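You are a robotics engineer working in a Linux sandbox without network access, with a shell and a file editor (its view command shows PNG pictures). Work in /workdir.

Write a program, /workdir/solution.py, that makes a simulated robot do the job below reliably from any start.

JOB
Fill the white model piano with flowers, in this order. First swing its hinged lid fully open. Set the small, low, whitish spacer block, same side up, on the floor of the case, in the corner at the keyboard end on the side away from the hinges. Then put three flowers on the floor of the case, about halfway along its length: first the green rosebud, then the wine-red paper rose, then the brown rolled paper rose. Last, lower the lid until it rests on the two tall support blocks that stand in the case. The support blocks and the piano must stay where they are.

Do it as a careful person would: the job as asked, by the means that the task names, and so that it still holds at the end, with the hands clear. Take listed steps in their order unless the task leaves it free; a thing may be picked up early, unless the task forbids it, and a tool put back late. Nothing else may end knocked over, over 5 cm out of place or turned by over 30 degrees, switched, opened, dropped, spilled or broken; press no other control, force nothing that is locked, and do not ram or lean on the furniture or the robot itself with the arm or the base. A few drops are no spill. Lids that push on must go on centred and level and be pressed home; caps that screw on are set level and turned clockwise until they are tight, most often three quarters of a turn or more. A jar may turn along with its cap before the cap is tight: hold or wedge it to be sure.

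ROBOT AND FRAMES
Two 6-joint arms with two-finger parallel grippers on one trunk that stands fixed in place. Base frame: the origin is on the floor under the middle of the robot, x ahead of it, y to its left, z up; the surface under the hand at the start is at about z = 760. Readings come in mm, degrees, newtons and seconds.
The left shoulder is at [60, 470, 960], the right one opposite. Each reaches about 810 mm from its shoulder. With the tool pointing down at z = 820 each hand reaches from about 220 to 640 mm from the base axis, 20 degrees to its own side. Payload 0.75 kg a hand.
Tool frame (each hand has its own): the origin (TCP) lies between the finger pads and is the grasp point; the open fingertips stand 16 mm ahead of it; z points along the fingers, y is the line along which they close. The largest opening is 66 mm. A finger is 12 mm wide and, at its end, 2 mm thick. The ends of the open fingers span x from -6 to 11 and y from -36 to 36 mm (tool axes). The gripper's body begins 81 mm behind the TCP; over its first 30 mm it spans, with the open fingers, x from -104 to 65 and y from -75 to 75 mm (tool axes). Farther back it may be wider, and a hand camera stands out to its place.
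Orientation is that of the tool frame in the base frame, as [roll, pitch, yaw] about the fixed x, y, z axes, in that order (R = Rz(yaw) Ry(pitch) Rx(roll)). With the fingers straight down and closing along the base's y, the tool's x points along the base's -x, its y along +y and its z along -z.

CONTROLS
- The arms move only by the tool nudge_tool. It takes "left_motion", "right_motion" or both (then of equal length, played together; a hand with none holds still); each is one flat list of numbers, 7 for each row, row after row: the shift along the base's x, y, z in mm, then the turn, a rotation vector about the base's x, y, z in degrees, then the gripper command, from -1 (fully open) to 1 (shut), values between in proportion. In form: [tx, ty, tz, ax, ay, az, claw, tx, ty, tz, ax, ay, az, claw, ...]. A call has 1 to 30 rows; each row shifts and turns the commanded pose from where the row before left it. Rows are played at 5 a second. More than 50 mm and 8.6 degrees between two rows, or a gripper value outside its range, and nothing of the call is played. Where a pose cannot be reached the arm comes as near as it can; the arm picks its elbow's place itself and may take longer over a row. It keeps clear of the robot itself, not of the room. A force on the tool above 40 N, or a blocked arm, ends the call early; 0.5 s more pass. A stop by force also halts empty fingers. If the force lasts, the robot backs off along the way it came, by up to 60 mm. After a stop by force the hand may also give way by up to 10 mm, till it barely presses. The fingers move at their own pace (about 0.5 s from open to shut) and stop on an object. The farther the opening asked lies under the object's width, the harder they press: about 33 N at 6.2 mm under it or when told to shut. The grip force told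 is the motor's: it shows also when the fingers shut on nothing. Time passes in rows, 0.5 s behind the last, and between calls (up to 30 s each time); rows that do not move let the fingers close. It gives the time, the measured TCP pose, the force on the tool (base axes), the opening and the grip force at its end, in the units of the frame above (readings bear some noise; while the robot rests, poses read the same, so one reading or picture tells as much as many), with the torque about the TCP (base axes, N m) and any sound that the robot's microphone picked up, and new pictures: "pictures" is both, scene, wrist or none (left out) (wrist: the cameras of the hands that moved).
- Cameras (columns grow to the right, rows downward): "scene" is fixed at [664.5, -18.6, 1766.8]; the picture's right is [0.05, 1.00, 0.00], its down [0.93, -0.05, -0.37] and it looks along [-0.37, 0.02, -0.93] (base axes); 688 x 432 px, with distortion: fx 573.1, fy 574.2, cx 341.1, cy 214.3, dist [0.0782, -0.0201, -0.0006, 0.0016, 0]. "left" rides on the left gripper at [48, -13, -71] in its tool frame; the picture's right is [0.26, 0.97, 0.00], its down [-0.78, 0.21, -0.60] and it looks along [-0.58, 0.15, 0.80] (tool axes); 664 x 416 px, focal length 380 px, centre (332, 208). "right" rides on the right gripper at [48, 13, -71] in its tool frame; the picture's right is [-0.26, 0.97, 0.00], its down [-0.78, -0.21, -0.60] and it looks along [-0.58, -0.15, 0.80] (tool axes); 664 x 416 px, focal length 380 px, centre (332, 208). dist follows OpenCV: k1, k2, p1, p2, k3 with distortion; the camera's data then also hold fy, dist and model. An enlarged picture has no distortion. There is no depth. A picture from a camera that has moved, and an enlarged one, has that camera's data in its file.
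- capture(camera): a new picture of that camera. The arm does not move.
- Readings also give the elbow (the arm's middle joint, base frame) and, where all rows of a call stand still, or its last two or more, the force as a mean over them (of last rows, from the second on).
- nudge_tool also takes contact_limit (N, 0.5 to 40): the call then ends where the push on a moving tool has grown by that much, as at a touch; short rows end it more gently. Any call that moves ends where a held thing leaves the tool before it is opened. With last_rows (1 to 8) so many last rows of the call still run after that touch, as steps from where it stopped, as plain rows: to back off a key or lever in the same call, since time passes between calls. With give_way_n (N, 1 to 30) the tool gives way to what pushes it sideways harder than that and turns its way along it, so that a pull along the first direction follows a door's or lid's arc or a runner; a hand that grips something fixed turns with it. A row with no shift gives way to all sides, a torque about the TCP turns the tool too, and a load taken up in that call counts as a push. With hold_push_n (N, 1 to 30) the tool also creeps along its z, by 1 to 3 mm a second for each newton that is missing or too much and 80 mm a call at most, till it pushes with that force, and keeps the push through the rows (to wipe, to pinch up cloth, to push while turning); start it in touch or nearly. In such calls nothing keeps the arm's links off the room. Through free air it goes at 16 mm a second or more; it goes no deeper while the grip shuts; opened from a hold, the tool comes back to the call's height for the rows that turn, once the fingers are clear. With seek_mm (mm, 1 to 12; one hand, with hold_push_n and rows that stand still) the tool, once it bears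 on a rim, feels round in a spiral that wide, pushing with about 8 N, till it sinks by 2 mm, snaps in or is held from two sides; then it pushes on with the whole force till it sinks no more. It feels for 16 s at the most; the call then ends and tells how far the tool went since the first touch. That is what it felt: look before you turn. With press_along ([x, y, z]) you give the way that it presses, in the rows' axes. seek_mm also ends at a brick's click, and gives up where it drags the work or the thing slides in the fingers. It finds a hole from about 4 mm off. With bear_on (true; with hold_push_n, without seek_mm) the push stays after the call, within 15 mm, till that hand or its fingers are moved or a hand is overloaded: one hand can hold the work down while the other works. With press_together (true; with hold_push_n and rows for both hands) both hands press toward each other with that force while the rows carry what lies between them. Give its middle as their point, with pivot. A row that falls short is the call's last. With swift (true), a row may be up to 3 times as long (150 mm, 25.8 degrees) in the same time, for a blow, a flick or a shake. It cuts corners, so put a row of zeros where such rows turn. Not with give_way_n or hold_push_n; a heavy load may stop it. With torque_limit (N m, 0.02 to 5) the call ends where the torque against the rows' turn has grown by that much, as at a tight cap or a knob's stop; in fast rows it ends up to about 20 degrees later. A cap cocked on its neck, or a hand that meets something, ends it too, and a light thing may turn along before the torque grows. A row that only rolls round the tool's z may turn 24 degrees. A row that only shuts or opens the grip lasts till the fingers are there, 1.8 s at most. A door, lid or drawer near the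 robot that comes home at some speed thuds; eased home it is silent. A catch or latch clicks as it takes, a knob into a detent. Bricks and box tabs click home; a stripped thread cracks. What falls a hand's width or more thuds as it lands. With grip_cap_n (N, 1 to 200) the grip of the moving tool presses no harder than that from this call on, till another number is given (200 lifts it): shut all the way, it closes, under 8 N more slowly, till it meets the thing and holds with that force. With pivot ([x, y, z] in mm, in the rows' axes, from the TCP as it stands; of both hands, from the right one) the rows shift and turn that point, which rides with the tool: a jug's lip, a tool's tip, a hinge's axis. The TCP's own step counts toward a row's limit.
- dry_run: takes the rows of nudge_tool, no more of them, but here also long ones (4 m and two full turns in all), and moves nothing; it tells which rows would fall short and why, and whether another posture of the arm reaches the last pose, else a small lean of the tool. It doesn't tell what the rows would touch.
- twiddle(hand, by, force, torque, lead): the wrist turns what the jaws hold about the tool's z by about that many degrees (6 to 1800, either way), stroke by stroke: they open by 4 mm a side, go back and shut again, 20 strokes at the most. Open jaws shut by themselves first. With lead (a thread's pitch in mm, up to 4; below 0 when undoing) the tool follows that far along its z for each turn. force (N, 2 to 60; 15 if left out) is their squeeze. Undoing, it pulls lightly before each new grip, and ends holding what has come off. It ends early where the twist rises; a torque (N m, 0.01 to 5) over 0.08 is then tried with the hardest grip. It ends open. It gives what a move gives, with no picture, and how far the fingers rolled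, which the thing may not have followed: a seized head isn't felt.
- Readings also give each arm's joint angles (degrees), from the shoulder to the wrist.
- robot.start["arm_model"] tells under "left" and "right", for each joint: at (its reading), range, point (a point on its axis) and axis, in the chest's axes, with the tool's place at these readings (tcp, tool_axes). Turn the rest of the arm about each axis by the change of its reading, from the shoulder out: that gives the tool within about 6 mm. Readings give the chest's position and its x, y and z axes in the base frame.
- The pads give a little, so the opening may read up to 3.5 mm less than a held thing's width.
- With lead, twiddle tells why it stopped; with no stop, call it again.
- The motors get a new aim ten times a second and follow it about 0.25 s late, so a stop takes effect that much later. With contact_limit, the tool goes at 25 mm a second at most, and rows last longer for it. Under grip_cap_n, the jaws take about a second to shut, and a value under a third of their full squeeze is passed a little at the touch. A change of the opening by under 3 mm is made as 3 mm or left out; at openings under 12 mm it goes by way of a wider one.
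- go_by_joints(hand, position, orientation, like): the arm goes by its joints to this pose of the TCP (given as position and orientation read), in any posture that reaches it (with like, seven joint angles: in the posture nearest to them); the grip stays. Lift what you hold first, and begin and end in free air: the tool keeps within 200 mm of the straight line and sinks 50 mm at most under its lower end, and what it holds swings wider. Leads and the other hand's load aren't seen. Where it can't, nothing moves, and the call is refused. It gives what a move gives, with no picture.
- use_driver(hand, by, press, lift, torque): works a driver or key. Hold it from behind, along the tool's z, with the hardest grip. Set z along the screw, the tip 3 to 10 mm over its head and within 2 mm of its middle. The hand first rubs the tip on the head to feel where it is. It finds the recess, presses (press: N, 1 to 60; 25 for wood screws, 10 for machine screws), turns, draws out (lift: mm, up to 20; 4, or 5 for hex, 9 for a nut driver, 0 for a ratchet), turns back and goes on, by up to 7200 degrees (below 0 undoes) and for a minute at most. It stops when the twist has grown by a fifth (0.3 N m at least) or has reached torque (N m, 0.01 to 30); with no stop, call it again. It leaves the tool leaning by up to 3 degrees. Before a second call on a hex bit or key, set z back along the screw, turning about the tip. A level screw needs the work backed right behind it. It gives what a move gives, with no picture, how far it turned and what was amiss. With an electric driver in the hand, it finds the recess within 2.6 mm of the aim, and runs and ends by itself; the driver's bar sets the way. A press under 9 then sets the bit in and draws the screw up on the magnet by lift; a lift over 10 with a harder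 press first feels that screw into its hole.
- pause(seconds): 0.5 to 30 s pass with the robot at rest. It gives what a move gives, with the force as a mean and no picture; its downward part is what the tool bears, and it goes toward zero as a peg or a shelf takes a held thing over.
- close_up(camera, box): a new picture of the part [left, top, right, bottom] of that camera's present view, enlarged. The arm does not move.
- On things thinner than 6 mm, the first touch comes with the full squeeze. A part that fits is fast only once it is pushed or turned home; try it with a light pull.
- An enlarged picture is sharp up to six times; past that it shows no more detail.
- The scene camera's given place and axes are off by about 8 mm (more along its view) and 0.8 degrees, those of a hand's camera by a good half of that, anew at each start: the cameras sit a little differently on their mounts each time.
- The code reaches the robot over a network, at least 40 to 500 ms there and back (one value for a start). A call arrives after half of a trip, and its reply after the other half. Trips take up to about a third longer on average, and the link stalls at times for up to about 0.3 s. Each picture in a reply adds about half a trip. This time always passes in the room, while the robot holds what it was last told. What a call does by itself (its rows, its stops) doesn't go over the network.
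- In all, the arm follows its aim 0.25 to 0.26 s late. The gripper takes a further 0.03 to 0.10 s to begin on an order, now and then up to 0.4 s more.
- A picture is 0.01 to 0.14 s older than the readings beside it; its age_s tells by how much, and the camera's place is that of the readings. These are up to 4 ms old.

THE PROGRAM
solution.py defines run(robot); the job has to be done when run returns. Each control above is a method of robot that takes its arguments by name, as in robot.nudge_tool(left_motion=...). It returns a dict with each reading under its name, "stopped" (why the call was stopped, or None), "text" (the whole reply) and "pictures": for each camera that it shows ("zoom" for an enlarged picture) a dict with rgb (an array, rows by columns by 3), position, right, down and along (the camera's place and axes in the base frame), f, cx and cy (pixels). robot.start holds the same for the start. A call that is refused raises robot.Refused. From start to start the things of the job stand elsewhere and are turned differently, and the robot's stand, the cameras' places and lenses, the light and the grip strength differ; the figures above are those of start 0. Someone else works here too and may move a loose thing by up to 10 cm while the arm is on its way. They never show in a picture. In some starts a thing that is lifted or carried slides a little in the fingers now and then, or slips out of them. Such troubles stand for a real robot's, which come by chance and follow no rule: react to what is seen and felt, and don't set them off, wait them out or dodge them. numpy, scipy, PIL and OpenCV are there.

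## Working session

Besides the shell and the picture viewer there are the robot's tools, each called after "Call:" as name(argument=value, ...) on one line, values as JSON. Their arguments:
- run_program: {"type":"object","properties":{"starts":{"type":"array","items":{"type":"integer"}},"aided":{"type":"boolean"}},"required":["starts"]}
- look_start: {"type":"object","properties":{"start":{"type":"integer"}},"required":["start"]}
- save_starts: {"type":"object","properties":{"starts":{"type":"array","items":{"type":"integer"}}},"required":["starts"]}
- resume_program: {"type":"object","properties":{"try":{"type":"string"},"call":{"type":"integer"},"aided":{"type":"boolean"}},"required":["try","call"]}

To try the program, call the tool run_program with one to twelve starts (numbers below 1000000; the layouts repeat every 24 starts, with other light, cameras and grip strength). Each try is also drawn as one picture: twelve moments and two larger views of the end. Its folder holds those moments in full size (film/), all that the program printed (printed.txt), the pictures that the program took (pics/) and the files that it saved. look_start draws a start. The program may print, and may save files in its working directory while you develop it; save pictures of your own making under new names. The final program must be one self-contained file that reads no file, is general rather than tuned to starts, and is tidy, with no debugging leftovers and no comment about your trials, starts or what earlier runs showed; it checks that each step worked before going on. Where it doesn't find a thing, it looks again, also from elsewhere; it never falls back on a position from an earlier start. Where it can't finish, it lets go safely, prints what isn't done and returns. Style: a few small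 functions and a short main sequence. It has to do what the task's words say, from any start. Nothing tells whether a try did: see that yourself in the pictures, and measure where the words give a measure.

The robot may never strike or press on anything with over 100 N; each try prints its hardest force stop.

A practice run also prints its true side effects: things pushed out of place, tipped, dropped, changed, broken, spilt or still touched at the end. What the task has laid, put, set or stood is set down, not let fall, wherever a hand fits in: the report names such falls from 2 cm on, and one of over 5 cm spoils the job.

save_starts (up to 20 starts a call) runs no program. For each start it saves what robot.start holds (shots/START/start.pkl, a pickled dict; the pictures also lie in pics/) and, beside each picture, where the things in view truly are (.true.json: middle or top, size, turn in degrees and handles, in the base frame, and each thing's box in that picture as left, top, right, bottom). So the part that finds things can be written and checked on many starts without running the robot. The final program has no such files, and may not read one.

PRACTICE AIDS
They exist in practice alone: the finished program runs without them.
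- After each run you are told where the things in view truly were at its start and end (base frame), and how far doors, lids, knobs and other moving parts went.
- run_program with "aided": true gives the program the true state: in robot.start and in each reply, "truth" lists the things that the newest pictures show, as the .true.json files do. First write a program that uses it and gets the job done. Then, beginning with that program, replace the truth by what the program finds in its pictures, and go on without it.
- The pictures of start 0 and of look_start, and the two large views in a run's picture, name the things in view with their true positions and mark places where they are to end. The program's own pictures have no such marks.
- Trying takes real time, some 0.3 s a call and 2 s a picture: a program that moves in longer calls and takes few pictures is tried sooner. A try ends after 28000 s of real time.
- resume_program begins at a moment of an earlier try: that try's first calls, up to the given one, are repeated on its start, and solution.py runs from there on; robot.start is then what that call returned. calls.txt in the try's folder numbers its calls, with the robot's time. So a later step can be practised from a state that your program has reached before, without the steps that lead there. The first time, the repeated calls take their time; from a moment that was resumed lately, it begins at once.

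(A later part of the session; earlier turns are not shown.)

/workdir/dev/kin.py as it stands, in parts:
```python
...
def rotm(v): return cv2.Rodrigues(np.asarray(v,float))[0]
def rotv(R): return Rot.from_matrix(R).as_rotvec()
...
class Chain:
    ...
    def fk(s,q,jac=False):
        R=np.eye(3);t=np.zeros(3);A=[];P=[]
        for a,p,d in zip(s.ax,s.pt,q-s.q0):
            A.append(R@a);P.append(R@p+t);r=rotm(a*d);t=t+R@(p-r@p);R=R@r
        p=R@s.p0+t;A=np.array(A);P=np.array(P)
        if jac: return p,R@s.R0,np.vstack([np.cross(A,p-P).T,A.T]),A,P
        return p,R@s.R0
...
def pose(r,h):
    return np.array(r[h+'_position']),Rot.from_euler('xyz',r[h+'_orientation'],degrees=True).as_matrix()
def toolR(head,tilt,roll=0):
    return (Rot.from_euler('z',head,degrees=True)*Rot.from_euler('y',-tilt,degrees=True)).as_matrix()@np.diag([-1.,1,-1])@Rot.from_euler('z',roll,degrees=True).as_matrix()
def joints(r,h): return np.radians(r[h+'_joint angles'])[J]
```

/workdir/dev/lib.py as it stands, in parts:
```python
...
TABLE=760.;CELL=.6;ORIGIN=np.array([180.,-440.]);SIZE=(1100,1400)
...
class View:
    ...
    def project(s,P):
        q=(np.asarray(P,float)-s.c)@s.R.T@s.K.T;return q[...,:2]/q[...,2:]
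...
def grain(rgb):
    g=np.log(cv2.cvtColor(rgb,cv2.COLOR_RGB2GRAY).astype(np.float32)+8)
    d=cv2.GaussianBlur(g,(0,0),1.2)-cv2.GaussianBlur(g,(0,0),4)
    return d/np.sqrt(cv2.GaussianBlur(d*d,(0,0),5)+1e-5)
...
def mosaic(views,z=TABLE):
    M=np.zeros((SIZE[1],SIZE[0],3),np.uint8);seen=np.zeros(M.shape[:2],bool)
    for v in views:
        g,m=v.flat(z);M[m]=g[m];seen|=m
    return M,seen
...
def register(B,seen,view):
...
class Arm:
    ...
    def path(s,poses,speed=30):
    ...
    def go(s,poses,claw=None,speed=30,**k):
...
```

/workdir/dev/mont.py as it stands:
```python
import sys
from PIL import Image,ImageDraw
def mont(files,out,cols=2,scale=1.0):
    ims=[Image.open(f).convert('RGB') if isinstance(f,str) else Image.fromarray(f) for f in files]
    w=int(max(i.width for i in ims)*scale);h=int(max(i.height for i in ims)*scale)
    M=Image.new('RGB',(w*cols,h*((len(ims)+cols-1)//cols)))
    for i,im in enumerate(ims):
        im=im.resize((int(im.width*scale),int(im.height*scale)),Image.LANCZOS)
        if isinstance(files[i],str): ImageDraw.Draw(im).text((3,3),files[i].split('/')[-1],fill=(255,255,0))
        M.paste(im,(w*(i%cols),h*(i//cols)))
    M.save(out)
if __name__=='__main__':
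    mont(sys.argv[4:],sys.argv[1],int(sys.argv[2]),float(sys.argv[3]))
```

Call:
run_program(starts=[0,3], aided=true)

```text
start 0: the program ran to its end; ended at 100 s after 33 calls; force stops 0; side effects: none; picture: runs/005_start0/film.png
truly, at the start (base frame, mm): piano lid middle [499.0, -68.0, 873.0], turned to 11.9 degrees (shut 12.0, open 96.0); low spacer block middle [465.0, -206.0, 768.0], turned 151.0 degrees; piano case front corner top [415.0, -68.0, 835.0], turned -135.0 degrees; green rosebud middle [376.0, -119.0, 773.0], turned -112.0 degrees; piano case top [513.0, -57.0, 835.0], turned -135.0 degrees; wine-red paper rose middle [416.0, -177.0, 774.0], turned -46.0 degrees; rolled paper rose middle [556.0, 184.0, 768.0], turned 31.0 degrees; tall support block middle [530.0, -124.0, 853.0], turned -135.0 degrees; model piano middle [488.0, -78.0, 808.0], turned -135.0 degrees
truly, at the end (base frame, mm): piano lid middle [499.0, -68.0, 873.0], turned to 11.9 degrees (shut 12.0, open 96.0); low spacer block middle [465.0, -206.0, 768.0], turned 151.0 degrees; piano case front corner top [415.0, -68.0, 835.0], turned -135.0 degrees; green rosebud middle [376.0, -119.0, 773.0], turned -112.0 degrees; piano case top [513.0, -57.0, 835.0], turned -135.0 degrees; wine-red paper rose middle [416.0, -177.0, 774.0], turned -46.0 degrees; rolled paper rose middle [556.0, 184.0, 768.0], turned 31.0 degrees; tall support block middle [445.0, -38.0, 853.0], turned -135.0 degrees; model piano middle [488.0, -78.0, 808.0], turned -135.0 degrees; tall support block middle [530.0, -124.0, 853.0], turned -135.0 degrees; sanding block middle [530.0, -361.0, 775.0], turned -45.0 degrees; piece of cream muslin middle [449.0, -721.0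, 860.0], its own corners [[473.0, -599.0, 861.0], [329.0, -734.0, 861.0], [422.0, -838.0, 861.0], [566.0, -703.0, 861.0]], 100% lying open; sponge middle [647.0, -484.0, 776.0]
truly, parts that move: piano lid turns from 12 (shut) to 96 (open) degrees: 11.9 at the start, 11.9 to 11.9 on the way, 11.9 at the end

start 3: the program ran to its end; ended at 103 s after 38 calls; force stops 0; side effects: none; picture: runs/005_start3/film.png
truly, at the start (base frame, mm): piano lid middle [499.0, -68.0, 873.0], turned to 11.9 degrees (shut 12.0, open 96.0); low spacer block middle [448.0, -224.0, 768.0], turned 167.0 degrees; green rosebud middle [288.0, -83.0, 773.0], turned 94.0 degrees; piano case top [513.0, -57.0, 835.0], turned -135.0 degrees; wine-red paper rose middle [344.0, -129.0, 774.0], turned -21.0 degrees; rolled paper rose middle [551.0, 86.0, 768.0], turned 123.0 degrees; tall support block middle [445.0, -38.0, 853.0], turned -135.0 degrees; tall support block middle [530.0, -124.0, 853.0], turned -135.0 degrees; model piano middle [488.0, -78.0, 808.0], turned -135.0 degrees; sanding block middle [530.0, -361.0, 775.0], turned -45.0 degrees
truly, at the end (base frame, mm): piano lid middle [499.0, -68.0, 873.0], turned to 11.9 degrees (shut 12.0, open 96.0); low spacer block middle [448.0, -224.0, 768.0], turned 167.0 degrees; green rosebud middle [288.0, -83.0, 773.0], turned 94.0 degrees; piano case top [513.0, -57.0, 835.0], turned -135.0 degrees; wine-red paper rose middle [344.0, -129.0, 774.0], turned -21.0 degrees; rolled paper rose middle [551.0, 86.0, 768.0], turned 123.0 degrees; tall support block middle [445.0, -38.0, 853.0], turned -135.0 degrees; model piano middle [488.0, -78.0, 808.0], turned -135.0 degrees; tall support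 block middle [530.0, -124.0, 853.0], turned -135.0 degrees; sanding block middle [530.0, -361.0, 775.0], turned -45.0 degrees; piece of cream muslin middle [449.0, -721.0, 860.0], its own corners [[473.0, -599.0, 861.0], [329.0, -734.0, 861.0], [422.0, -838.0, 861.0], [566.0, -703.0, 861.0]], 100% lying open; sponge middle [647.0, -484.0, 776.0]
truly, parts that move: piano lid turns from 12 (shut) to 96 (open) degrees: 11.9 at the start, 11.9 to 11.9 on the way, 11.9 at the end
```

```bash
cd /workdir; cut -c1-130 runs/005_start0/out.txt; cat > dev/t2.py <<'E'
import sys,pickle,time;sys.path.insert(0,'dev')
from lib import *
np.set_printoptions(suppress=True,linewidth=200)
for d in sys.argv[1:]:
    L=pickle.load(open(d+'/log.pkl','rb'))
    Z=[View(r['pictures']['zoom']) for r in L if 'zoom' in r['pictures']]
    M,seen=mosaic(Z);B=grain(M);cv2.imwrite(d+'/map.png',M[...,::-1]);D=[]
    for i,r in enumerate(L):
        for h in('left','right'):
            if h not in r['pictures']:continue
            v=View(r['pictures'][h]);R0,c0=v.R,v.c;t=time.time();res=register(B,seen,v)
            if not res: print(i,h,'FAIL');continue
            P,U=res;E=v.R.T@R0;tcp=np.array(r[h+'_position'])
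            print(i,h[0],len(P),(v.project(P)-U).std().round(2),(v.c+E@(tcp-c0)-tcp).round(1),np.degrees(rotv(E)).round(1),round(time.time()-t,1))
            D.append(dict(i=i,h=h,P=P,U=U,R=v.R,c=v.c,R0=R0,c0=c0,q=joints(r,h),K=v.K))
    pickle.dump(D,open(d+'/reg.pkl','wb'))
E
python3 dev/t2.py runs/005_start0; python3 dev/t2.py runs/005_start3 | grep FAIL
```

```text
right [360, -440, 1113] err [ 0.8 -0.6 -0.6] miss [-0.7  0.5 -0.5  0.9  0.6 -0.5] dq [-5.7  0.8 -0.9  0.  -0.  -5.7] [2.5, 1.9, 1.
left [360, 440, 1113] err [3.1 0.8 1. ] miss [-0.8  1.1 -1.4  0.9  0.9 -0.5] dq [-5.3  0.4 -0.4  0.  -0.  -5.3] [3.7, -1.5, -1.0]
right [380, -230, 1000] err [-1.7 -0.9 -1.4] miss [-0.1 -0.2  0.5  0.3 -0.1 -0.2] dq [ 2.4  2.9 -1.7 -0.1 -1.3 -2.1] [-3.3, -1.5, 
right [400, -230, 900] err [-2.3 -1.7 -1.8] miss [-0.  -0.3  0.8  0.1 -0.4 -0.2] dq [-0.4  2.6  1.2 -0.1 -3.9 -0.3] [4.4, 1.7, -1.
right [440, -250, 830] err [ 0.2 -1.2 -1.4] miss [-0.2  0.1  0.1  0.2 -0.1 -0.4] dq [-1.6  3.7 -1.2 -0.  -2.5 -1.6] [-0.5, -0.6, -
right [440, -250, 860] err [-0.2  0.1  1. ] miss [ 0.7  0.2 -0.5 -1.4  1.   1.3] dq [ 0.  -0.2 -0.2 -0.   0.4  4.6] [-1.2, -1.3, -
right [440, -200, 900] err [-0.2 -1.3 -3.3] miss [ 0.6  0.7 -0.7 -1.9  1.1  1.8] dq [ 0.5 -0.3 -0.  -0.3 -0.6  5.3] [0.4, -0.1, -2
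right [440, -200, 900] err [1.3 0.  1.5] miss [ 0.6  0.1 -0.6 -2.1  0.6  2.2] dq [ 0.  -0.6  1.1  0.2 -1.9  4.3] [2.5, 0.2, -0.5]
right [480, -100, 1000] err [ 1.6  1.4 -4.8] miss [ 0.   0.8 -0.6 -0.1  0.2  0. ] dq [ 1.1  3.7 -9.7 -0.2  5.9  1.3] [0.2, -0.5, -
right [480, -100, 940] err [-0.9 -0.1 -0.6] miss [ 0.  -0.3  0.6  0.1 -0.6  0.2] dq [-0.   0.7  4.3  0.2 -5.2 -0.2] [2.2, 2.1, 0.7
right [420, -80, 1000] err [1.3 1.3 1.9] miss [-0.7  1.5 -3.   1.9  2.7 -1.2] dq [ 0.6  0.1 -1.  -0.5  1.5 -4. ] [-0.1, -0.5, -1.7
right [420, -80, 940] err [-1.7 -2.1 -3.9] miss [ 0.1 -0.1  0.9 -0.2 -0.3  0.2] dq [ 0.2  0.3  3.6 -0.7 -4.2  0.5] [-8.6, -8.2, -5
right [320, -80, 980] err [0.8 0.2 2.6] miss [-1.   1.4 -2.7  2.2  3.2 -1.1] dq [ 0.7 -0.3  0.  -0.3  0.8 -4. ] [-3.0, -4.0, -3.9]
right [320, -100, 900] err [-0.2  0.1  2.3] miss [-0.6 -0.2 -0.2  1.9  0.4 -2.2] dq [-0.1 -0.4  2.7 -0.1 -3.7 -4.5] [2.3, 3.4, -2.
right [400, -120, 980] err [ 0.1  1.1 -2. ] miss [-0.5  0.9 -1.2  1.4  1.3 -0.5] dq [-0.9  0.5 -2.2  0.   1.7 -5.8] [-2.4, -3.8, -
right [480, -120, 1000] err [ 1.2  1.4 -2.4] miss [-0.6  1.1 -1.3  1.8  1.1 -1.4] dq [-0.7  0.5 -1.   0.7 -0.5 -5.5] [12.9, 10.2, 
right [400, -200, 980] err [-1.1 -1.   3.8] miss [ 0.5  1.5 -3.1 -1.3  4.3  0.5] dq [-0.4 -0.4  0.7  0.7  0.2  4.3] [-2.5, -2.3, -
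right [360, -440, 1113] err [0.9 0.2 5.1] miss [ 0.1 -0.2 -0.9 -0.2  0.3  0.1] dq [-4.5 -1.2 -1.3  0.2  2.2  0.1] [3.0, -1.5, 1.0]
left [450, 150, 1000] err [-4.2  1.6 -7.4] miss [ 0.1 -0.7  2.5  0.1 -1.3 -0.1] dq [ 1.9  5.5 -7.1 -0.1  1.5 -0.9] [-8.6, 7.8, -4.
left [520, 170, 900] err [-3.   2.9 -3.5] miss [-0.1 -0.5  1.4  0.  -0.8 -0.1] dq [-1.2  1.1  2.2  0.  -6.5 -1.1] [-8.3, 5.5, -4.8
left [600, 150, 830] err [-0.5 -0.2 -3.8] miss [ 0.   0.4 -0.   0.2 -0.1 -0.1] dq [-0.6  3.8 -2.5  0.3 -5.1 -0.7] [9.4, -5.4, -0.2
left [560, 80, 900] err [ 0.3 -2.5 -5.5] miss [ 0.2  0.8 -0.4 -0.5 -0.2  0.4] dq [ 2.2 -1.3 -0.9 -2.2  1.2  3.4] [14.3, -11.1, -0.
left [540, 140, 900] err [0.6 1.2 6.3] miss [-1.   0.9 -3.5  3.1  4.7 -2.7] dq [-0.  -0.2  0.1 -0.6  0.8 -4.4] [-8.7, 5.4, -4.8]
left [540, 140, 900] err [-0.1 -0.4 -0.3] miss [-0.8  0.8 -1.7  3.3  2.2 -2.9] dq [-0.  -0.2  0.7  0.1 -1.  -4.8] [-5.9, 3.4, -4.2
left [400, 60, 1000] err [ 2.5 -2.5  5.8] miss [ 0.8  1.9 -4.4 -2.1  3.6  0.9] dq [ 1.2  0.1 -1.8  0.7  2.6  5.6] [0.4, -2.1, 0.7]
left [300, -50, 1000] err [ 1.4  0.2 -3.3] miss [ 0.5  1.9 -3.1 -1.6  3.   0.8] dq [ 1.   0.5 -0.6 -0.3 -0.3  5.7] [3.1, -8.1, 1.6
left [300, -80, 880] err [-1.9  5.8 -1.9] miss [-0.  -1.2  2.5 -0.2 -1.   0.1] dq [ 0.2  2.2  0.6  0.2 -3.1  0.1] [-1.4, 2.3, -0.3
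left [300, -50, 1000] err [ 1.9 -4.8 -3.4] miss [ 0.7  2.6 -4.2 -1.8  2.8  0.9] dq [-0.1 -0.3 -1.2  0.   1.5  4.5] [8.5, -20.6, 5.
0 l 69 0.06 [ 1.9 -9.7 -4.2] [-1.3  0.9  2. ] 0.5
0 r 123 0.08 [-0.1 -4.7  7.5] [ 1.9  4.1 -2.7] 0.4
7 r 74 0.06 [-0.1 -4.6  7.1] [ 3.4  3.1 -4.4] 0.4
8 r 105 0.08 [ 0.8 -4.7  6.9] [ 3.2  2.8 -5.6] 0.5
9 r 193 0.08 [ 1.7 -5.3  6.8] [ 3.2  2.3 -6.2] 0.6
10 r 120 0.07 [4.4 0.1 6.4] [ 3.2  2.4 -5.9] 0.3
11 r 121 0.1 [ 9.8 -2.5  7.4] [ 3.6  3.2 -5.5] 0.4
12 r 120 0.06 [12.7 -8.5  8. ] [ 4.1  3.3 -5.6] 0.4
13 r 77 0.04 [10.1 -8.2  8.6] [ 3.9  4.1 -3.6] 0.4
14 r 84 0.06 [11.4 -8.6  8.8] [ 4.   4.  -4.5] 0.4
15 r 91 0.05 [ 4.6 -3.   8.6] [ 3.2  4.  -3.5] 0.3
16 r 100 0.06 [ 5.5 -3.   7.6] [ 3.1  3.9 -4.5] 0.4
17 r 111 0.1 [-1.  -8.1  9.2] [ 2.3  4.  -4. ] 0.5
18 r 51 0.08 [  1.7 -12.7   6.4] [ 2.6  4.1 -5.5] 0.6
19 r 50 0.05 [  4.8 -13.6   5.9] [ 3.5  3.9 -4.2] 0.5
20 r 53 0.11 [ 10.  -12.8   7.4] [ 4.2  3.9 -3.7] 0.5
21 r 66 0.07 [-0.5 -5.2  7.1] [ 3.3  3.1 -4.3] 0.4
23 l 78 0.05 [ 2.1 -6.4 -3. ] [-1.4  0.3  2.4] 0.3
24 l 112 0.06 [ 2.5 -4.8 -2.2] [-1.6  0.2  2.9] 0.3
25 l 89 0.05 [ 4.7 -2.6 -1.2] [-2.   0.3  3. ] 0.3
26 left FAIL
27 l 88 0.04 [ 3.7 -1.4 -2.8] [-2.2 -0.3  2.8] 0.5
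28 l 133 0.09 [ 6.5 -0.8 -1.3] [-2.7 -0.1  2.7] 0.5
29 l 52 0.05 [ 3.  -3.5 -4.3] [-2.1  0.1  2.3] 0.4
30 l 68 0.05 [ 2.3 -7.5 -4.3] [-1.4  0.9  2.2] 0.4
31 l 179 0.05 [ 3.2 -6.8 -3.7] [-1.4  1.   2.7] 0.6
32 l 56 0.06 [ 3.8 -9.1 -2.8] [-1.4  1.4  2.1] 0.4
```

```bash
cd /workdir; cat > dev/t3.py <<'E'
import sys,pickle,time;sys.path.insert(0,'dev')
from lib import *
from scipy.optimize import least_squares
np.set_printoptions(suppress=True,linewidth=200,precision=2)
def lever(C,q):
    p,R,Jm,A,P=C.fk(q,True)
    m=lambda j,X: np.cross(X-P[j],[0,0,-1.])@A[j]/1000
    return np.array([[0]*3,[m(1,P[2]),m(1,P[4]),m(1,p)],[0,m(2,P[4]),m(2,p)],[0,0,m(3,p)],[0,0,m(4,p)],[0]*3])
def sag(Lv,x): return np.radians([0,Lv[1]@x[:3],Lv[2,1:]@x[3:5],Lv[3,2]*x[5],Lv[4,2]*x[6],0])
for d in sys.argv[1:]:
    L=pickle.load(open(d+'/log.pkl','rb'));D=pickle.load(open(d+'/reg.pkl','rb'))
    for h in('right','left'):
        C=Chain(L[0],h);q=joints(L[0],h);q0=q;dp=np.zeros(3);dR=np.eye(3);S=[];L0=lever(C,q0)
        for r in L:
            if r.get('hand')!=h:continue
            q1=joints(r,h);a=C.fk(q);b=C.fk(q1-np.radians(r['miss']));dp=dp+b[0]-a[0];dR=b[1]@a[1].T@dR;S.append((dp,dR,q1,lever(C,q1)));q=q1
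        def res(x):
            p,R=C.fk(q0-sag(L0,x)+np.radians(x[7:]));o=[]
            for dp,dR,q,Lv in S:
                a,B=C.fk(q-sag(Lv,x));o.append(np.r_[(a-p-dp)/5,np.degrees(rotv(B@(dR@R).T))])
            return np.r_[np.ravel(o),x[7:]*.1,x[:7]*.01]
        s=least_squares(res,np.zeros(13));print(d,h,'cmd',s.x,s.fun[:-13].reshape(-1,6).std(0)*[5,5,5,1,1,1])
        E=[e for e in D if e['h']==h]
        for e in E:e['L']=lever(C,e['q']);p,R=C.fk(e['q']);e['mc']=R.T@(e['c0']-p);e['mR']=e['R0']@R
        def res(x):
            o=[];G=rotm(np.radians(x[22:25]))
            for e in E:
                p,R=C.fk(e['q']+sag(e['L'],x)+np.radians(x[7:13]));c=p+R@(e['mc']+x[13:16]);Rc=R@rotm(np.radians(x[16:19]))@e['mR'].T
                c=G@(c-[480,-70,760])+[480,-70,760]+x[19:22];Rc=G@Rc
                o.append(np.r_[(c-e['c'])/.5,np.degrees(rotv(Rc@e['R']))/.15])
            return np.r_[np.ravel(o),x/np.r_[[10]*7,[3]*6,[4]*3,[.5]*3,[10]*3,[.6]*3]]
        s=least_squares(res,np.zeros(25));x=s.x;print('   true flex',x[:7],'off',x[7:13],'mount',x[13:19],'base',x[19:],'res',s.fun[:-25].reshape(-1,6).std(0)*[.5,.5,.5,.15,.15,.15])
E
python3 dev/t3.py runs/005_start0 runs/005_start3
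```

```text
runs/005_start0 right cmd [ 1.27  3.04 -0.84  0.61  1.04  4.29  0.92 -0.01  0.16  0.31  0.   -0.2  -0.06] [0.64 0.7  0.95 0.13 0.15 0.13]
   true flex [ 0.5   1.54 -2.47 -1.16  3.43  0.62 -3.31] off [-1.26  0.18 -0.73  4.44  0.58  2.75] mount [ 4.3   3.83 -5.93  0.05 -0.07  0.04] base [ 8.18 -7.36 -1.13  0.21  0.2   0.35] res [0.3  0.23 0.23 0.05 0.05 0.03]
runs/005_start0 left cmd [-3.17 -1.82  5.72 -1.13  2.35 10.91 -2.2  -0.08  0.52 -0.46 -0.17  0.35 -0.14] [0.68 0.89 1.45 0.12 0.11 0.09]
   true flex [-0.16 -0.03  0.65  1.33 -1.54  1.23  0.16] off [-0.79 -0.25  0.71  1.58 -1.49  1.51] mount [ 0.42 -2.69  1.37 -0.35  0.31 -0.01] base [ 2.11 -4.76  2.12 -0.13 -0.32  0.09] res [0.19 0.22 0.42 0.08 0.08 0.03]
runs/005_start3 right cmd [ 2.56  2.41 -0.51  1.95 -0.41  5.25  1.43  0.    0.31  0.07  0.09 -0.09  0.08] [0.76 1.01 1.31 0.14 0.24 0.15]
   true flex [ 1.09  2.42 -3.15 -8.99  6.16 -1.24 -3.36] off [ 0.85  0.69 -0.09  0.06 -2.25  0.86] mount [-1.82 -0.19  4.15 -0.3   0.18  0.01] base [-13.45 -14.33   7.26   0.01  -0.06   0.07] res [0.34 0.31 0.17 0.05 0.05 0.04]
runs/005_start3 left cmd [-3.12  1.02  3.11  0.27  0.69 -7.26 -0.7   0.14  0.04  0.33  0.13 -0.11  0.21] [0.89 0.74 1.86 0.21 0.2  0.1 ]
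   true flex [-1.59 -0.22  1.61  1.87 -1.91  1.94 -0.09] off [-1.59  0.37 -1.11  3.16  1.53 -0.01] mount [-7.27  1.95  4.66  0.19  0.03  0.01] base [-11.9   -3.13   6.82  -0.28   0.51   0.55] res [0.26 0.2  0.39 0.03 0.04 0.05]
```

```bash
cd /workdir; cat > dev/t4.py <<'E'
import sys,pickle,time;sys.path.insert(0,'dev')
from lib import *
from scipy.optimize import least_squares
np.set_printoptions(suppress=True,linewidth=200,precision=2)
def tilt_fit(D,c):
    def res(x):
        G=rotm(np.radians([x[0],x[1],0]));o=[]
        for e in D:
            d=(e['P']-c)@G.T;P=c+d*((TABLE-c[2])/d[:,2:])
            _,rv,tv=cv2.solvePnP(P,e['U'],e['K'],None,rotv(e['R']).reshape(3,1),(-e['R']@e['c']).reshape(3,1),True)
            o.append((cv2.projectPoints(P,rv,tv,e['K'],None)[0][:,0]-e['U']).ravel())
        return np.concatenate(o)
    s=least_squares(res,[.1,.1],diff_step=1e-2);return s.x,np.sqrt(np.diag(np.linalg.inv(s.jac.T@s.jac)))*s.fun.std(),s.fun.std(),res([0,0]).std()
if __name__=='__main__':
  for d in sys.argv[1:]:
    L=pickle.load(open(d+'/log.pkl','rb'));D=pickle.load(open(d+'/reg.pkl','rb'));c=L[0]['pictures']['scene']['position']
    for S in (D[:2],D[2:5],D[5:10],D[10:16],D[17:],D): print(tilt_fit(S,c))
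E
python3 dev/t4.py runs/005_start0 runs/005_start3;  python3 dev/mont.py view/a.png 2 0.5 runs/005_start0/map.png runs/005_start3/map.png
```

```text
(array([-0.2 ,  0.24]), array([0.01, 0.01]), np.float64(0.0427528927669523), np.float64(0.07138013739769647))
(array([-0.15,  0.23]), array([0.01, 0.01]), np.float64(0.046602042323771214), np.float64(0.07240337096774148))
(array([-0.18,  0.27]), array([0.01, 0.01]), np.float64(0.0510367970951425), np.float64(0.07041670726237985))
(array([-0.19,  0.26]), array([0.01, 0.01]), np.float64(0.04889171150058407), np.float64(0.07956639752452228))
(array([-0.2 ,  0.28]), array([0.01, 0.01]), np.float64(0.04357017228081808), np.float64(0.060149041558384804))
(array([-0.17,  0.26]), array([0., 0.]), np.float64(0.046617840892687695), np.float64(0.0693715953552668))
(array([0.02, 0.01]), array([0.02, 0.02]), np.float64(0.04844830998164211), np.float64(0.048495067364020046))
(array([-0.01,  0.06]), array([0.01, 0.01]), np.float64(0.04526032017936866), np.float64(0.04670894210133463))
(array([-0.03,  0.03]), array([0.01, 0.01]), np.float64(0.05053010961413004), np.float64(0.050963574045762954))
(array([-0.05,  0.05]), array([0.01, 0.01]), np.float64(0.053457554806314055), np.float64(0.054031304462169465))
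(array([ 0.06, -0.  ]), array([0.01, 0.01]), np.float64(0.047776168257408706), np.float64(0.04810576869865206))
(array([-0.01,  0.03]), array([0.  , 0.01]), np.float64(0.04922702531557349), np.float64(0.04947038378480573))
```

View /workdir/view/a.png

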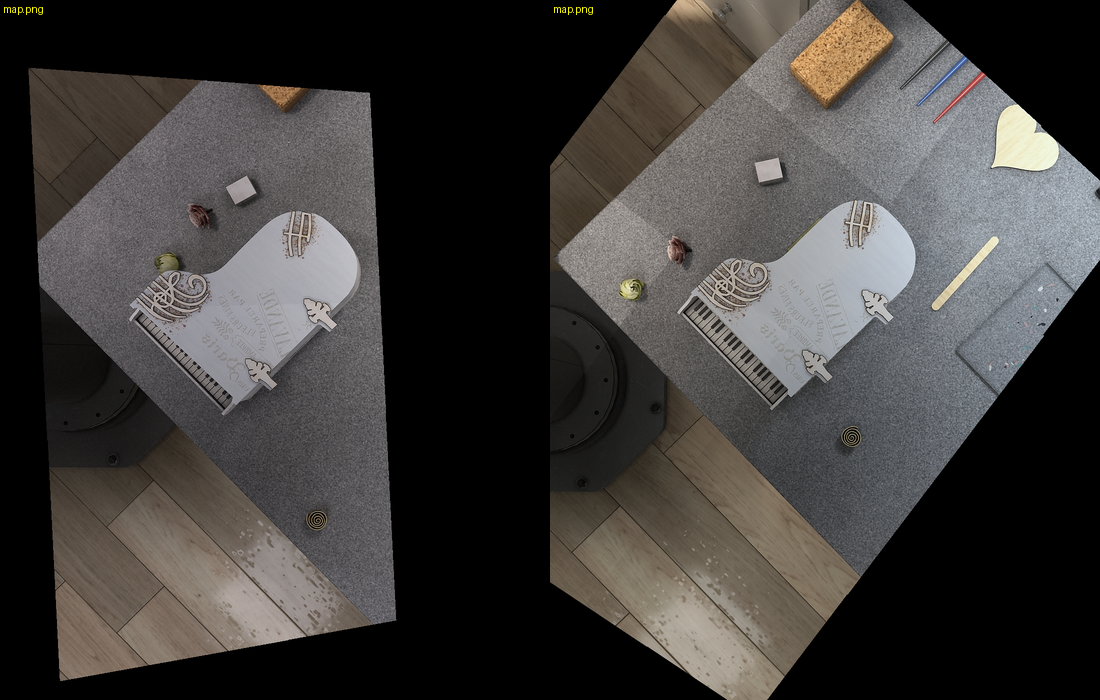

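```bash
cd /workdir; cat > dev/t5.py <<'E'
import sys,pickle,time;sys.path.insert(0,'dev')
from lib import *
from mont import mont
def crop(views,ctr,z,half=25,px=.125):
    n=int(2*half/px);g=np.mgrid[0:n,0:n][::-1].transpose(1,2,0)*px-half+ctr
    P=np.dstack([g,np.full((n,n),z)])
    v=max(views,key=lambda v:-np.abs(v.project([*ctr,z])/[688,432]-.5).max())
    U=v.project(P).astype(np.float32);im=cv2.remap(v.rgb,U[...,0],U[...,1],cv2.INTER_CUBIC)
    for k in range(0,n,int(5/px)): im[k,::4]=(0,255,255) if k!=n//2 else (255,0,0);im[::4,k]=(0,255,255) if k!=n//2 else (255,0,0)
    return im
L=pickle.load(open('runs/005_start3/log.pkl','rb'));Z=[View(r['pictures']['zoom']) for r in L if 'zoom' in r['pictures']]
L0=pickle.load(open('runs/005_start0/log.pkl','rb'));Z0=[View(r['pictures']['zoom']) for r in L0 if 'zoom' in r['pictures']]
for v in Z0: v.R=v.R@rotm(np.radians([-.17,.26,0])).T
mont([crop(Z,[443,-231],776),crop(Z,[540,83],775),crop(Z0,[473,-207],776),crop(Z0,[559,183],775)],'view/a.png',4,.9)
E
python3 dev/t5.py
```

```text
(no output)
```

View /workdir/view/a.png

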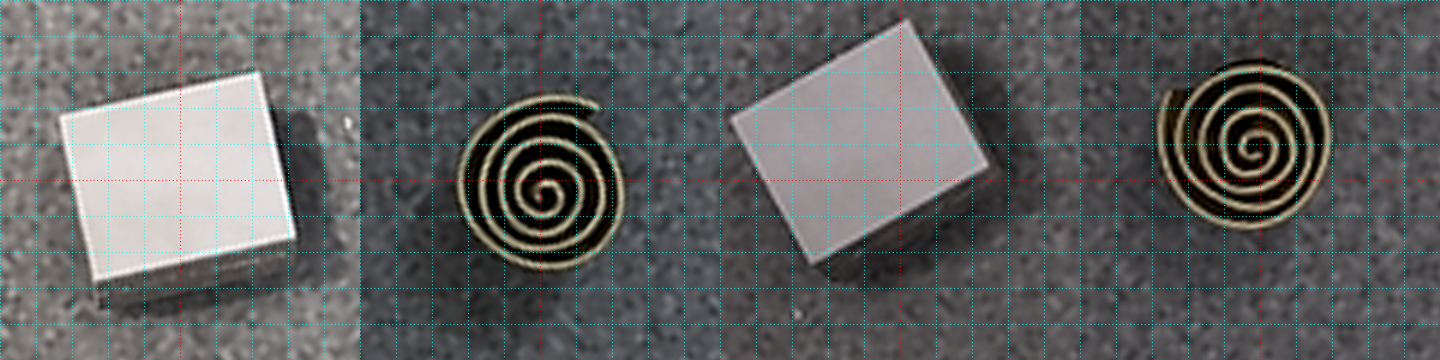

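```bash
cd /workdir; cat > dev/truev.py <<'E'
import sys,pickle,time;sys.path.insert(0,'dev')
from lib import *
from mont import mont
PC=np.array([487.8,-77.7]);PR=rotm([0,0,np.radians(-135)])
def to_piano(v,m,t):
    m=np.array(m,float)@[1,1j];t=np.array(t,float)@[1,1j];a=(t[1]-t[0])/(m[1]-m[0])
    c=(v.c[0]+1j*v.c[1]-m[0])*a+t[0];v.c=np.array([c.real-PC[0],c.imag-PC[1],760+(v.c[2]-760)*abs(a)])@PR
    v.R=v.R@rotm([0,0,np.angle(a)]).T@PR;return v
def load(s):
    L=pickle.load(open(f'runs/005_start{s}/log.pkl','rb'));Z=[View(r['pictures']['zoom']) for r in L if 'zoom' in r['pictures']]
    a={3:([[442.8,-231.5],[540.1,83.3]],[[448,-224],[551,86]]),0:([[467.5,-212.3],[556.9,178.1]],[[465,-206],[556,184]])}[s]
    if s==0:
        for v in Z: v.R=v.R@rotm(np.radians([-.17,.26,0])).T
    W={}
    for e in pickle.load(open(f'runs/005_start{s}/reg.pkl','rb')):
        v=View(L[e['i']]['pictures'][e['h']]);v.R,v.c=e['R'],e['c'];W[e['i'],e['h'][0]]=to_piano(v,*a)
    return [to_piano(v,*a) for v in Z],W
def sample(views,P):
    out=np.zeros(P.shape,np.uint8);best=np.full(P.shape[:2],.5)
    for v in views:
        U=v.project(P).astype(np.float32);e=np.abs(U/v.rgb.shape[1::-1]-.5).max(2);m=e<best;best[m]=e[m]
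        out[m]=cv2.remap(v.rgb,U[...,0],U[...,1],cv2.INTER_CUBIC)[m]
    return out
def lidP(r,y,a=11.9,t=3):
    a=np.radians(a);return np.stack([-78.3+r*np.cos(a)-t*np.sin(a),y,857+r*np.sin(a)+t*np.cos(a)],-1)
def grid(im,x0,y0,px,step=20):
    im=im.copy()
    for x in range(int(np.ceil(x0/step))*step,int(x0+im.shape[1]*px),step):
        k=int((x-x0)/px);im[::5,k]=(0,255,255);cv2.putText(im,str(x),(k+1,10),0,.35,(255,255,0))
    for y in range(int(np.ceil(y0/step))*step,int(y0+im.shape[0]*px),step):
        k=int((y-y0)/px);im[k,::5]=(0,255,255);cv2.putText(im,str(y),(1,k-1),0,.35,(255,255,0))
    return im
if __name__=='__main__':
    y,r=np.mgrid[-130:130:.3,-30:170:.3]
    mont([grid(sample(load(s)[0],lidP(r,y)),-30,-130,.3) for s in(3,0)],'view/a.png',2)
E
python3 dev/truev.py
```

```text
(no output)
```

View /workdir/view/a.png

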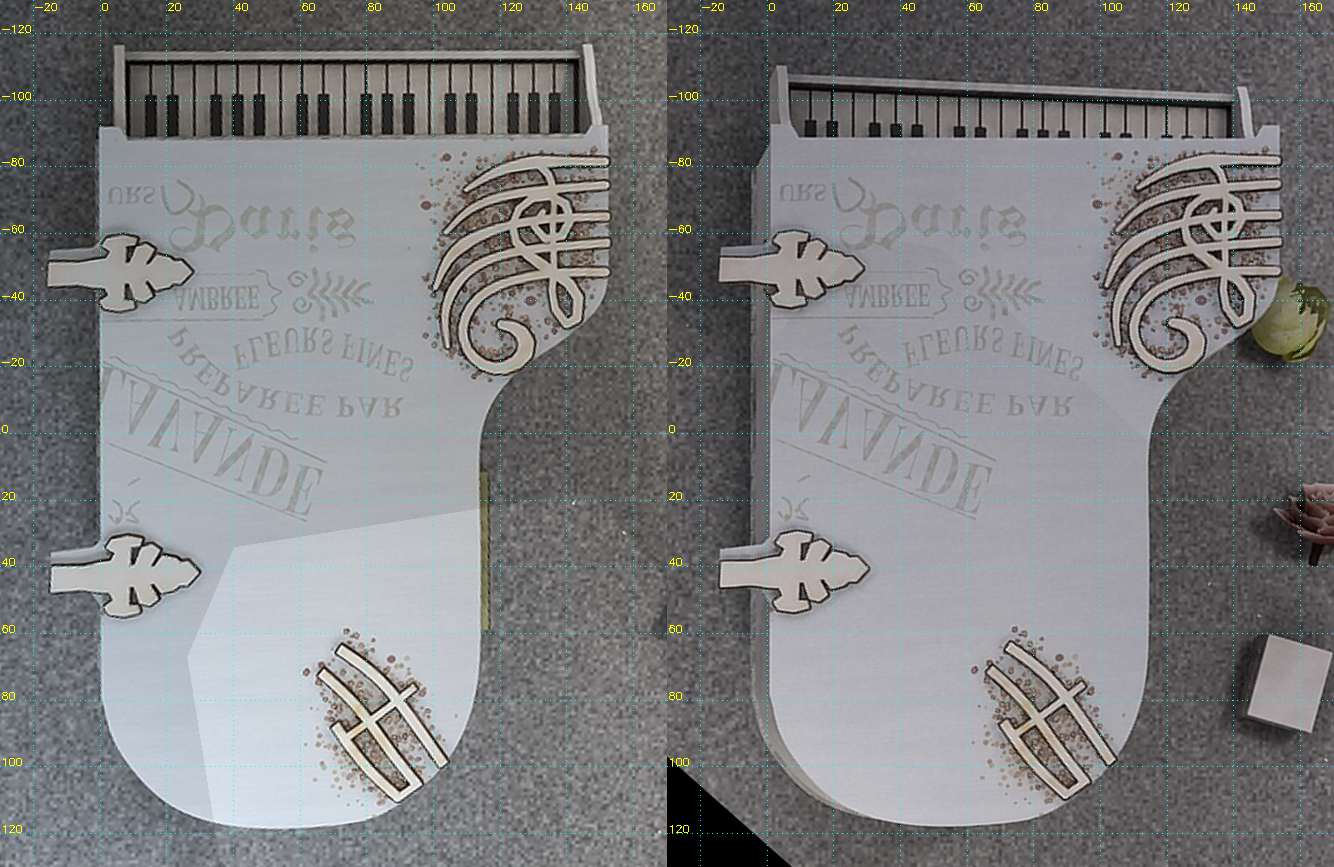

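```bash
cd /workdir
cat > solution.py <<'E'
import numpy as np, pickle, os, sys, time
sys.path.insert(0,'/workdir/dev')
from lib import *
def run(robot):
    LOG=[robot.start]
    A={h:Arm(robot,h,LOG) for h in('left','right')};S=View(robot.start['pictures']['scene'])
    try:
        for h in A:
            for box in ([130,70,290,230],[380,70,540,230]): LOG.append(robot.close_up(camera=h,box=box))
        A['left'].go([([360,440,1113],toolR(0,0))])
        for roll,claw in ((0,-1),(0,0),(90,0),(165,-1),(165,1)):
            A['right'].go([([500,-30,1150],toolR(45,90,roll))],claw=claw,pictures='wrist')
            u=S.project([440,-90,1150]);LOG.append(robot.close_up(camera='scene',box=[int(u[0]-170),int(u[1]-107),int(u[0]+170),int(u[1]+107)]))
    finally:
        pickle.dump(LOG,open('log.pkl','wb'))
E
```

```text
(no output)
```

Call:
run_program(starts=[21], aided=true)

```text
start 21: the program crashed; ended at 10 s after 7 calls; force stops 0; side effects: none; picture: runs/006_start21/film.png
truly, at the start (base frame, mm): piano lid middle [499.0, -68.0, 873.0], turned to 11.9 degrees (shut 12.0, open 96.0); low spacer block middle [453.0, -216.0, 768.0], turned 130.0 degrees; piano case front corner top [415.0, -68.0, 835.0], turned -135.0 degrees; green rosebud middle [335.0, -20.0, 773.0], turned -78.0 degrees; piano case top [513.0, -57.0, 835.0], turned -135.0 degrees; wine-red paper rose middle [323.0, -94.0, 774.0], turned 42.0 degrees; rolled paper rose middle [572.0, 156.0, 768.0], turned 175.0 degrees; tall support block middle [530.0, -124.0, 853.0], turned -135.0 degrees; model piano middle [488.0, -78.0, 808.0], turned -135.0 degrees; sanding block middle [530.0, -361.0, 775.0], turned -45.0 degrees
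truly, at the end (base frame, mm): piano lid middle [499.0, -68.0, 873.0], turned to 11.9 degrees (shut 12.0, open 96.0); low spacer block middle [453.0, -216.0, 768.0], turned 130.0 degrees; piano case front corner top [415.0, -68.0, 835.0], turned -135.0 degrees; green rosebud middle [335.0, -20.0, 773.0], turned -78.0 degrees; piano case top [513.0, -57.0, 835.0], turned -135.0 degrees; wine-red paper rose middle [323.0, -94.0, 774.0], turned 42.0 degrees; rolled paper rose middle [572.0, 156.0, 768.0], turned 175.0 degrees; tall support block middle [530.0, -124.0, 853.0], turned -135.0 degrees; model piano middle [488.0, -78.0, 808.0], turned -135.0 degrees; wooden craft stick middle [682.0, -109.0, 761.0], turned -49.0 degrees
truly, parts that move: piano lid turns from 12 (shut) to 96 (open) degrees: 11.9 at the start, 11.9 to 11.9 on the way, 11.9 at the end
Traceback (most recent call last):
  File "solution.py", line 13, in run
    u=S.project([440,-90,1150]);LOG.append(robot.close_up(camera='scene',box=[int(u[0]-170),int(u[1]-107),int(u[0]+170),int(u[1]+107)]))
                                           ~~~~~~~~~~~~~~^^^^^^^^^^^^^^^^^^^^^^^^^^^^^^^^^^^^^^^^^^^^^^^^^^^^^^^^^^^^^^^^^^^^^^^^^^^^^^
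Refused: 440 is not a number from 0 to 432
```

```bash
cd /workdir; cat > dev/t6.py <<'E'
from truev import *
import glob
d=sorted(glob.glob('runs/*'))[-1];print(d)
L=pickle.load(open(d+'/log.pkl','rb'));ims=[]
for k,i in enumerate(range(6,len(L),2)):
    r=L[i+1];p,R=pose(L[i],'right');v=View(r['pictures']['zoom'])
    z,a=np.mgrid[-200:40:.5,-125:125:.5]
    P=p+z[...,None]*R[:,2]+a[...,None]*R[:,0 if k==2 else 1]
    im=(255*(sample([v],P)/255)**.55).astype(np.uint8);ims.append(grid(im,-125,-200,.5));print(R.T@(v.c-p))
mont(ims,'view/a.png',3)
mont([(255*(L[i]['pictures']['zoom']['rgb']/255)**.6).astype(np.uint8) for i in range(1,5)],'view/b.png',4,.8)
E
python3 dev/t6.py
```

```text
runs/006_start21Traceback (most recent call last):
  File "/workdir/dev/t6.py", line 6, in <module>
    r=L[i+1];p,R=pose(L[i],'right');v=View(r['pictures']['zoom'])
      ~^^^^^
IndexError: list index out of range
```

View /workdir/view/a.png

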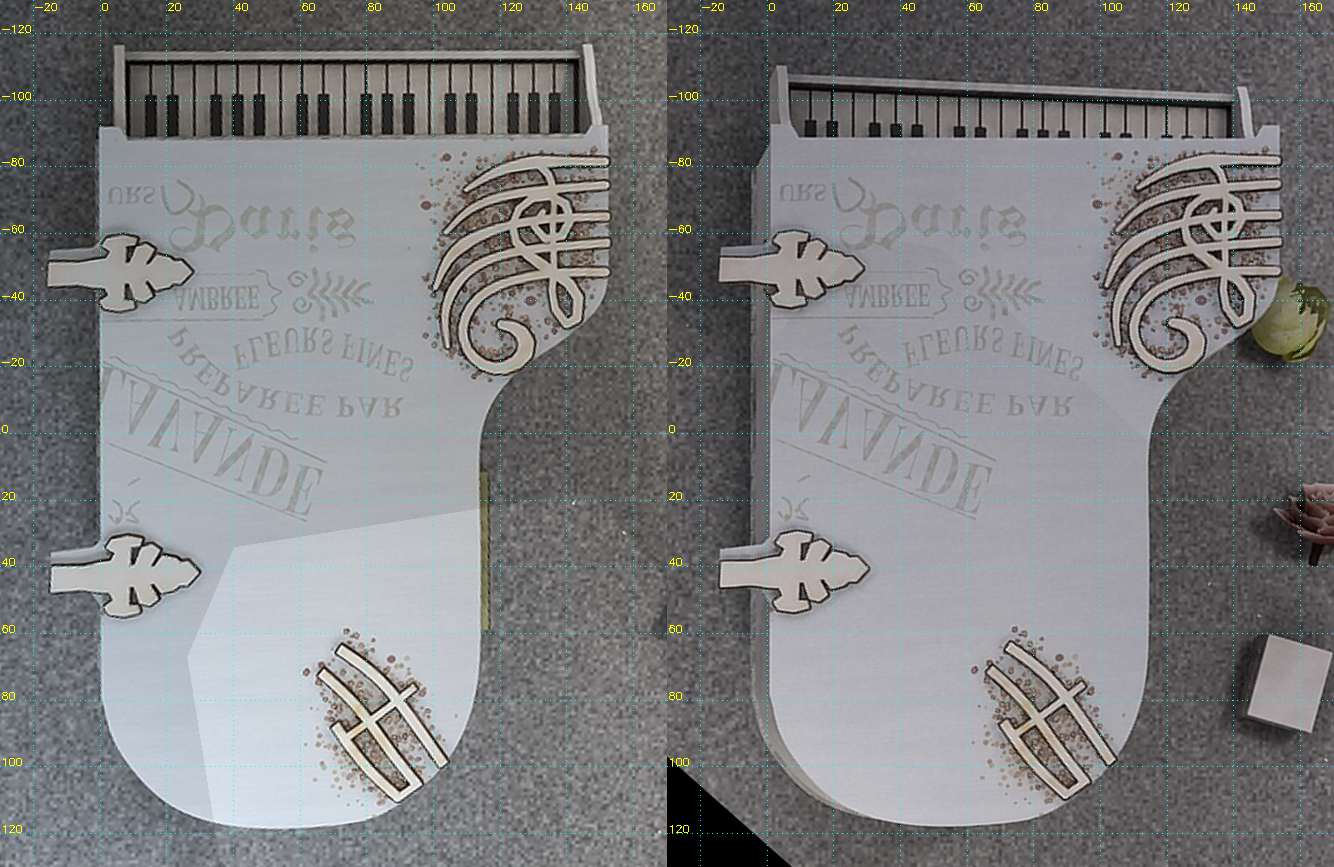

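View /workdir/view/b.png

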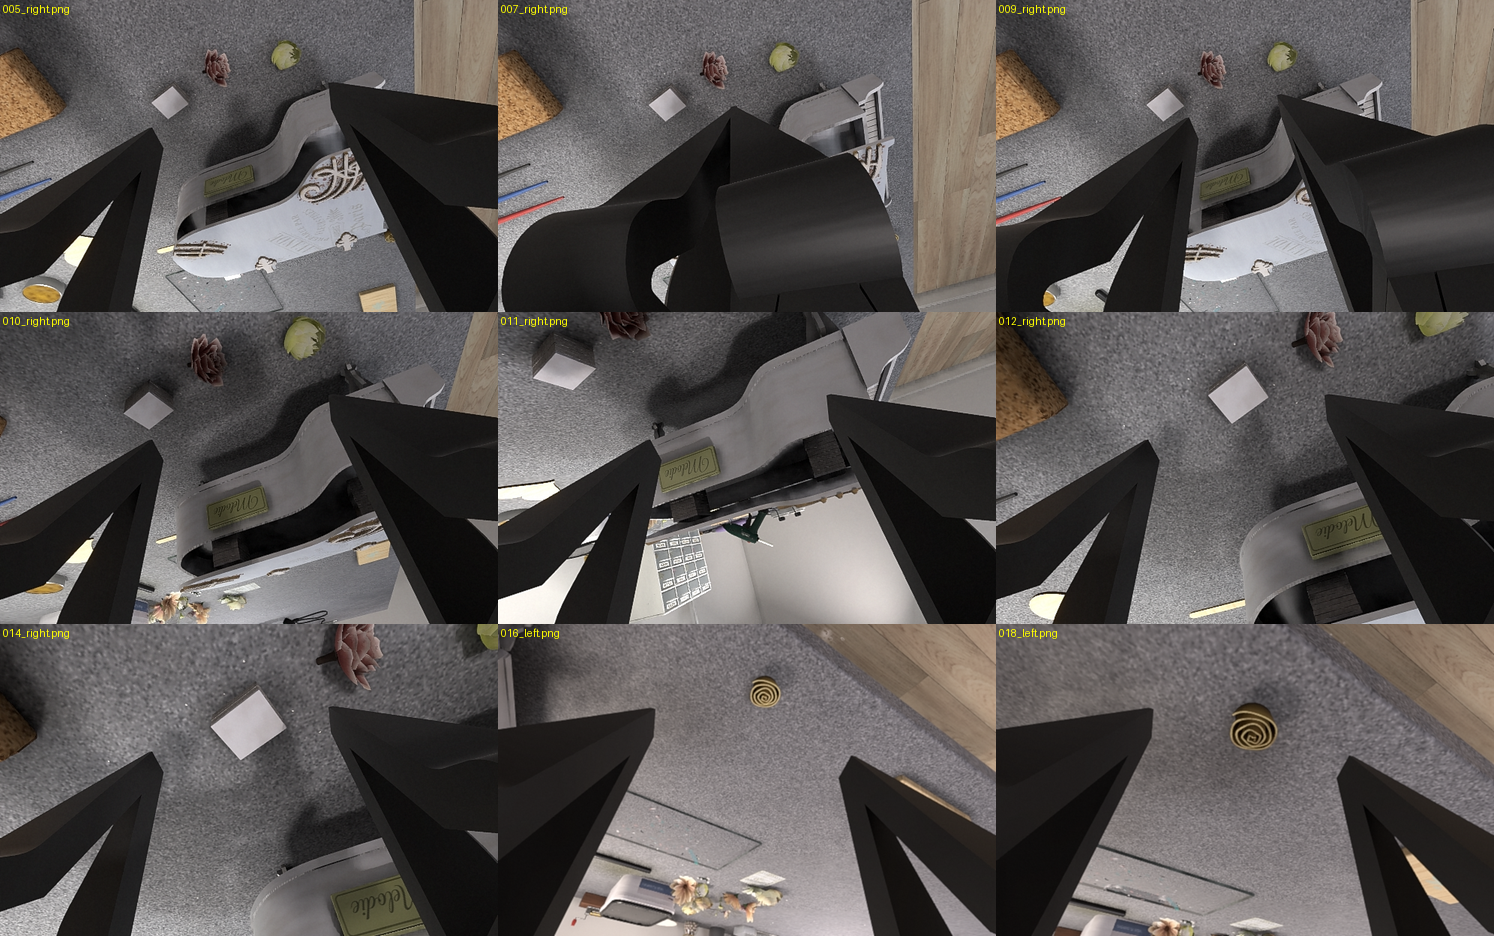

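```bash
cd /workdir; sed -i 's/u=S.project(\[440,-90,1150\]);/u=np.clip(S.project([440,-90,1150]),[170,107],[688-170,432-107]);/' solution.py; rm view/a.png view/b.png
```

```text
(no output)
```

Call:
run_program(starts=[21], aided=true)

```text
start 21: the program ran to its end; ended at 20 s after 17 calls; force stops 0; side effects: none; picture: runs/007_start21/film.png
truly, at the start (base frame, mm): piano lid middle [499.0, -68.0, 873.0], turned to 11.9 degrees (shut 12.0, open 96.0); low spacer block middle [453.0, -216.0, 768.0], turned 130.0 degrees; piano case front corner top [415.0, -68.0, 835.0], turned -135.0 degrees; green rosebud middle [335.0, -20.0, 773.0], turned -78.0 degrees; piano case top [513.0, -57.0, 835.0], turned -135.0 degrees; wine-red paper rose middle [323.0, -94.0, 774.0], turned 42.0 degrees; rolled paper rose middle [572.0, 156.0, 768.0], turned 175.0 degrees; tall support block middle [530.0, -124.0, 853.0], turned -135.0 degrees; model piano middle [488.0, -78.0, 808.0], turned -135.0 degrees; sanding block middle [530.0, -361.0, 775.0], turned -45.0 degrees
truly, at the end (base frame, mm): piano lid middle [499.0, -68.0, 873.0], turned to 11.9 degrees (shut 12.0, open 96.0); low spacer block middle [453.0, -216.0, 768.0], turned 130.0 degrees; green rosebud middle [335.0, -20.0, 773.0], turned -78.0 degrees; wine-red paper rose middle [323.0, -94.0, 774.0], turned 42.0 degrees; rolled paper rose middle [572.0, 156.0, 768.0], turned 175.0 degrees; model piano middle [488.0, -78.0, 808.0], turned -135.0 degrees; wooden craft stick middle [682.0, -109.0, 761.0], turned -49.0 degrees
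truly, parts that move: piano lid turns from 12 (shut) to 96 (open) degrees: 11.9 at the start, 11.9 to 11.9 on the way, 11.9 at the end
```

```bash
cd /workdir; python3 dev/t6.py
```

```text
runs/007_start21
[-655.18566549   96.17002548 -120.95337917]
[-656.14831587   89.03959114 -105.88653737]
[-654.54034333   88.97624941 -103.15413705]
[-608.01854319  243.81556495 -114.60820839]
[-595.64163156  266.24800263 -118.47593785]
```

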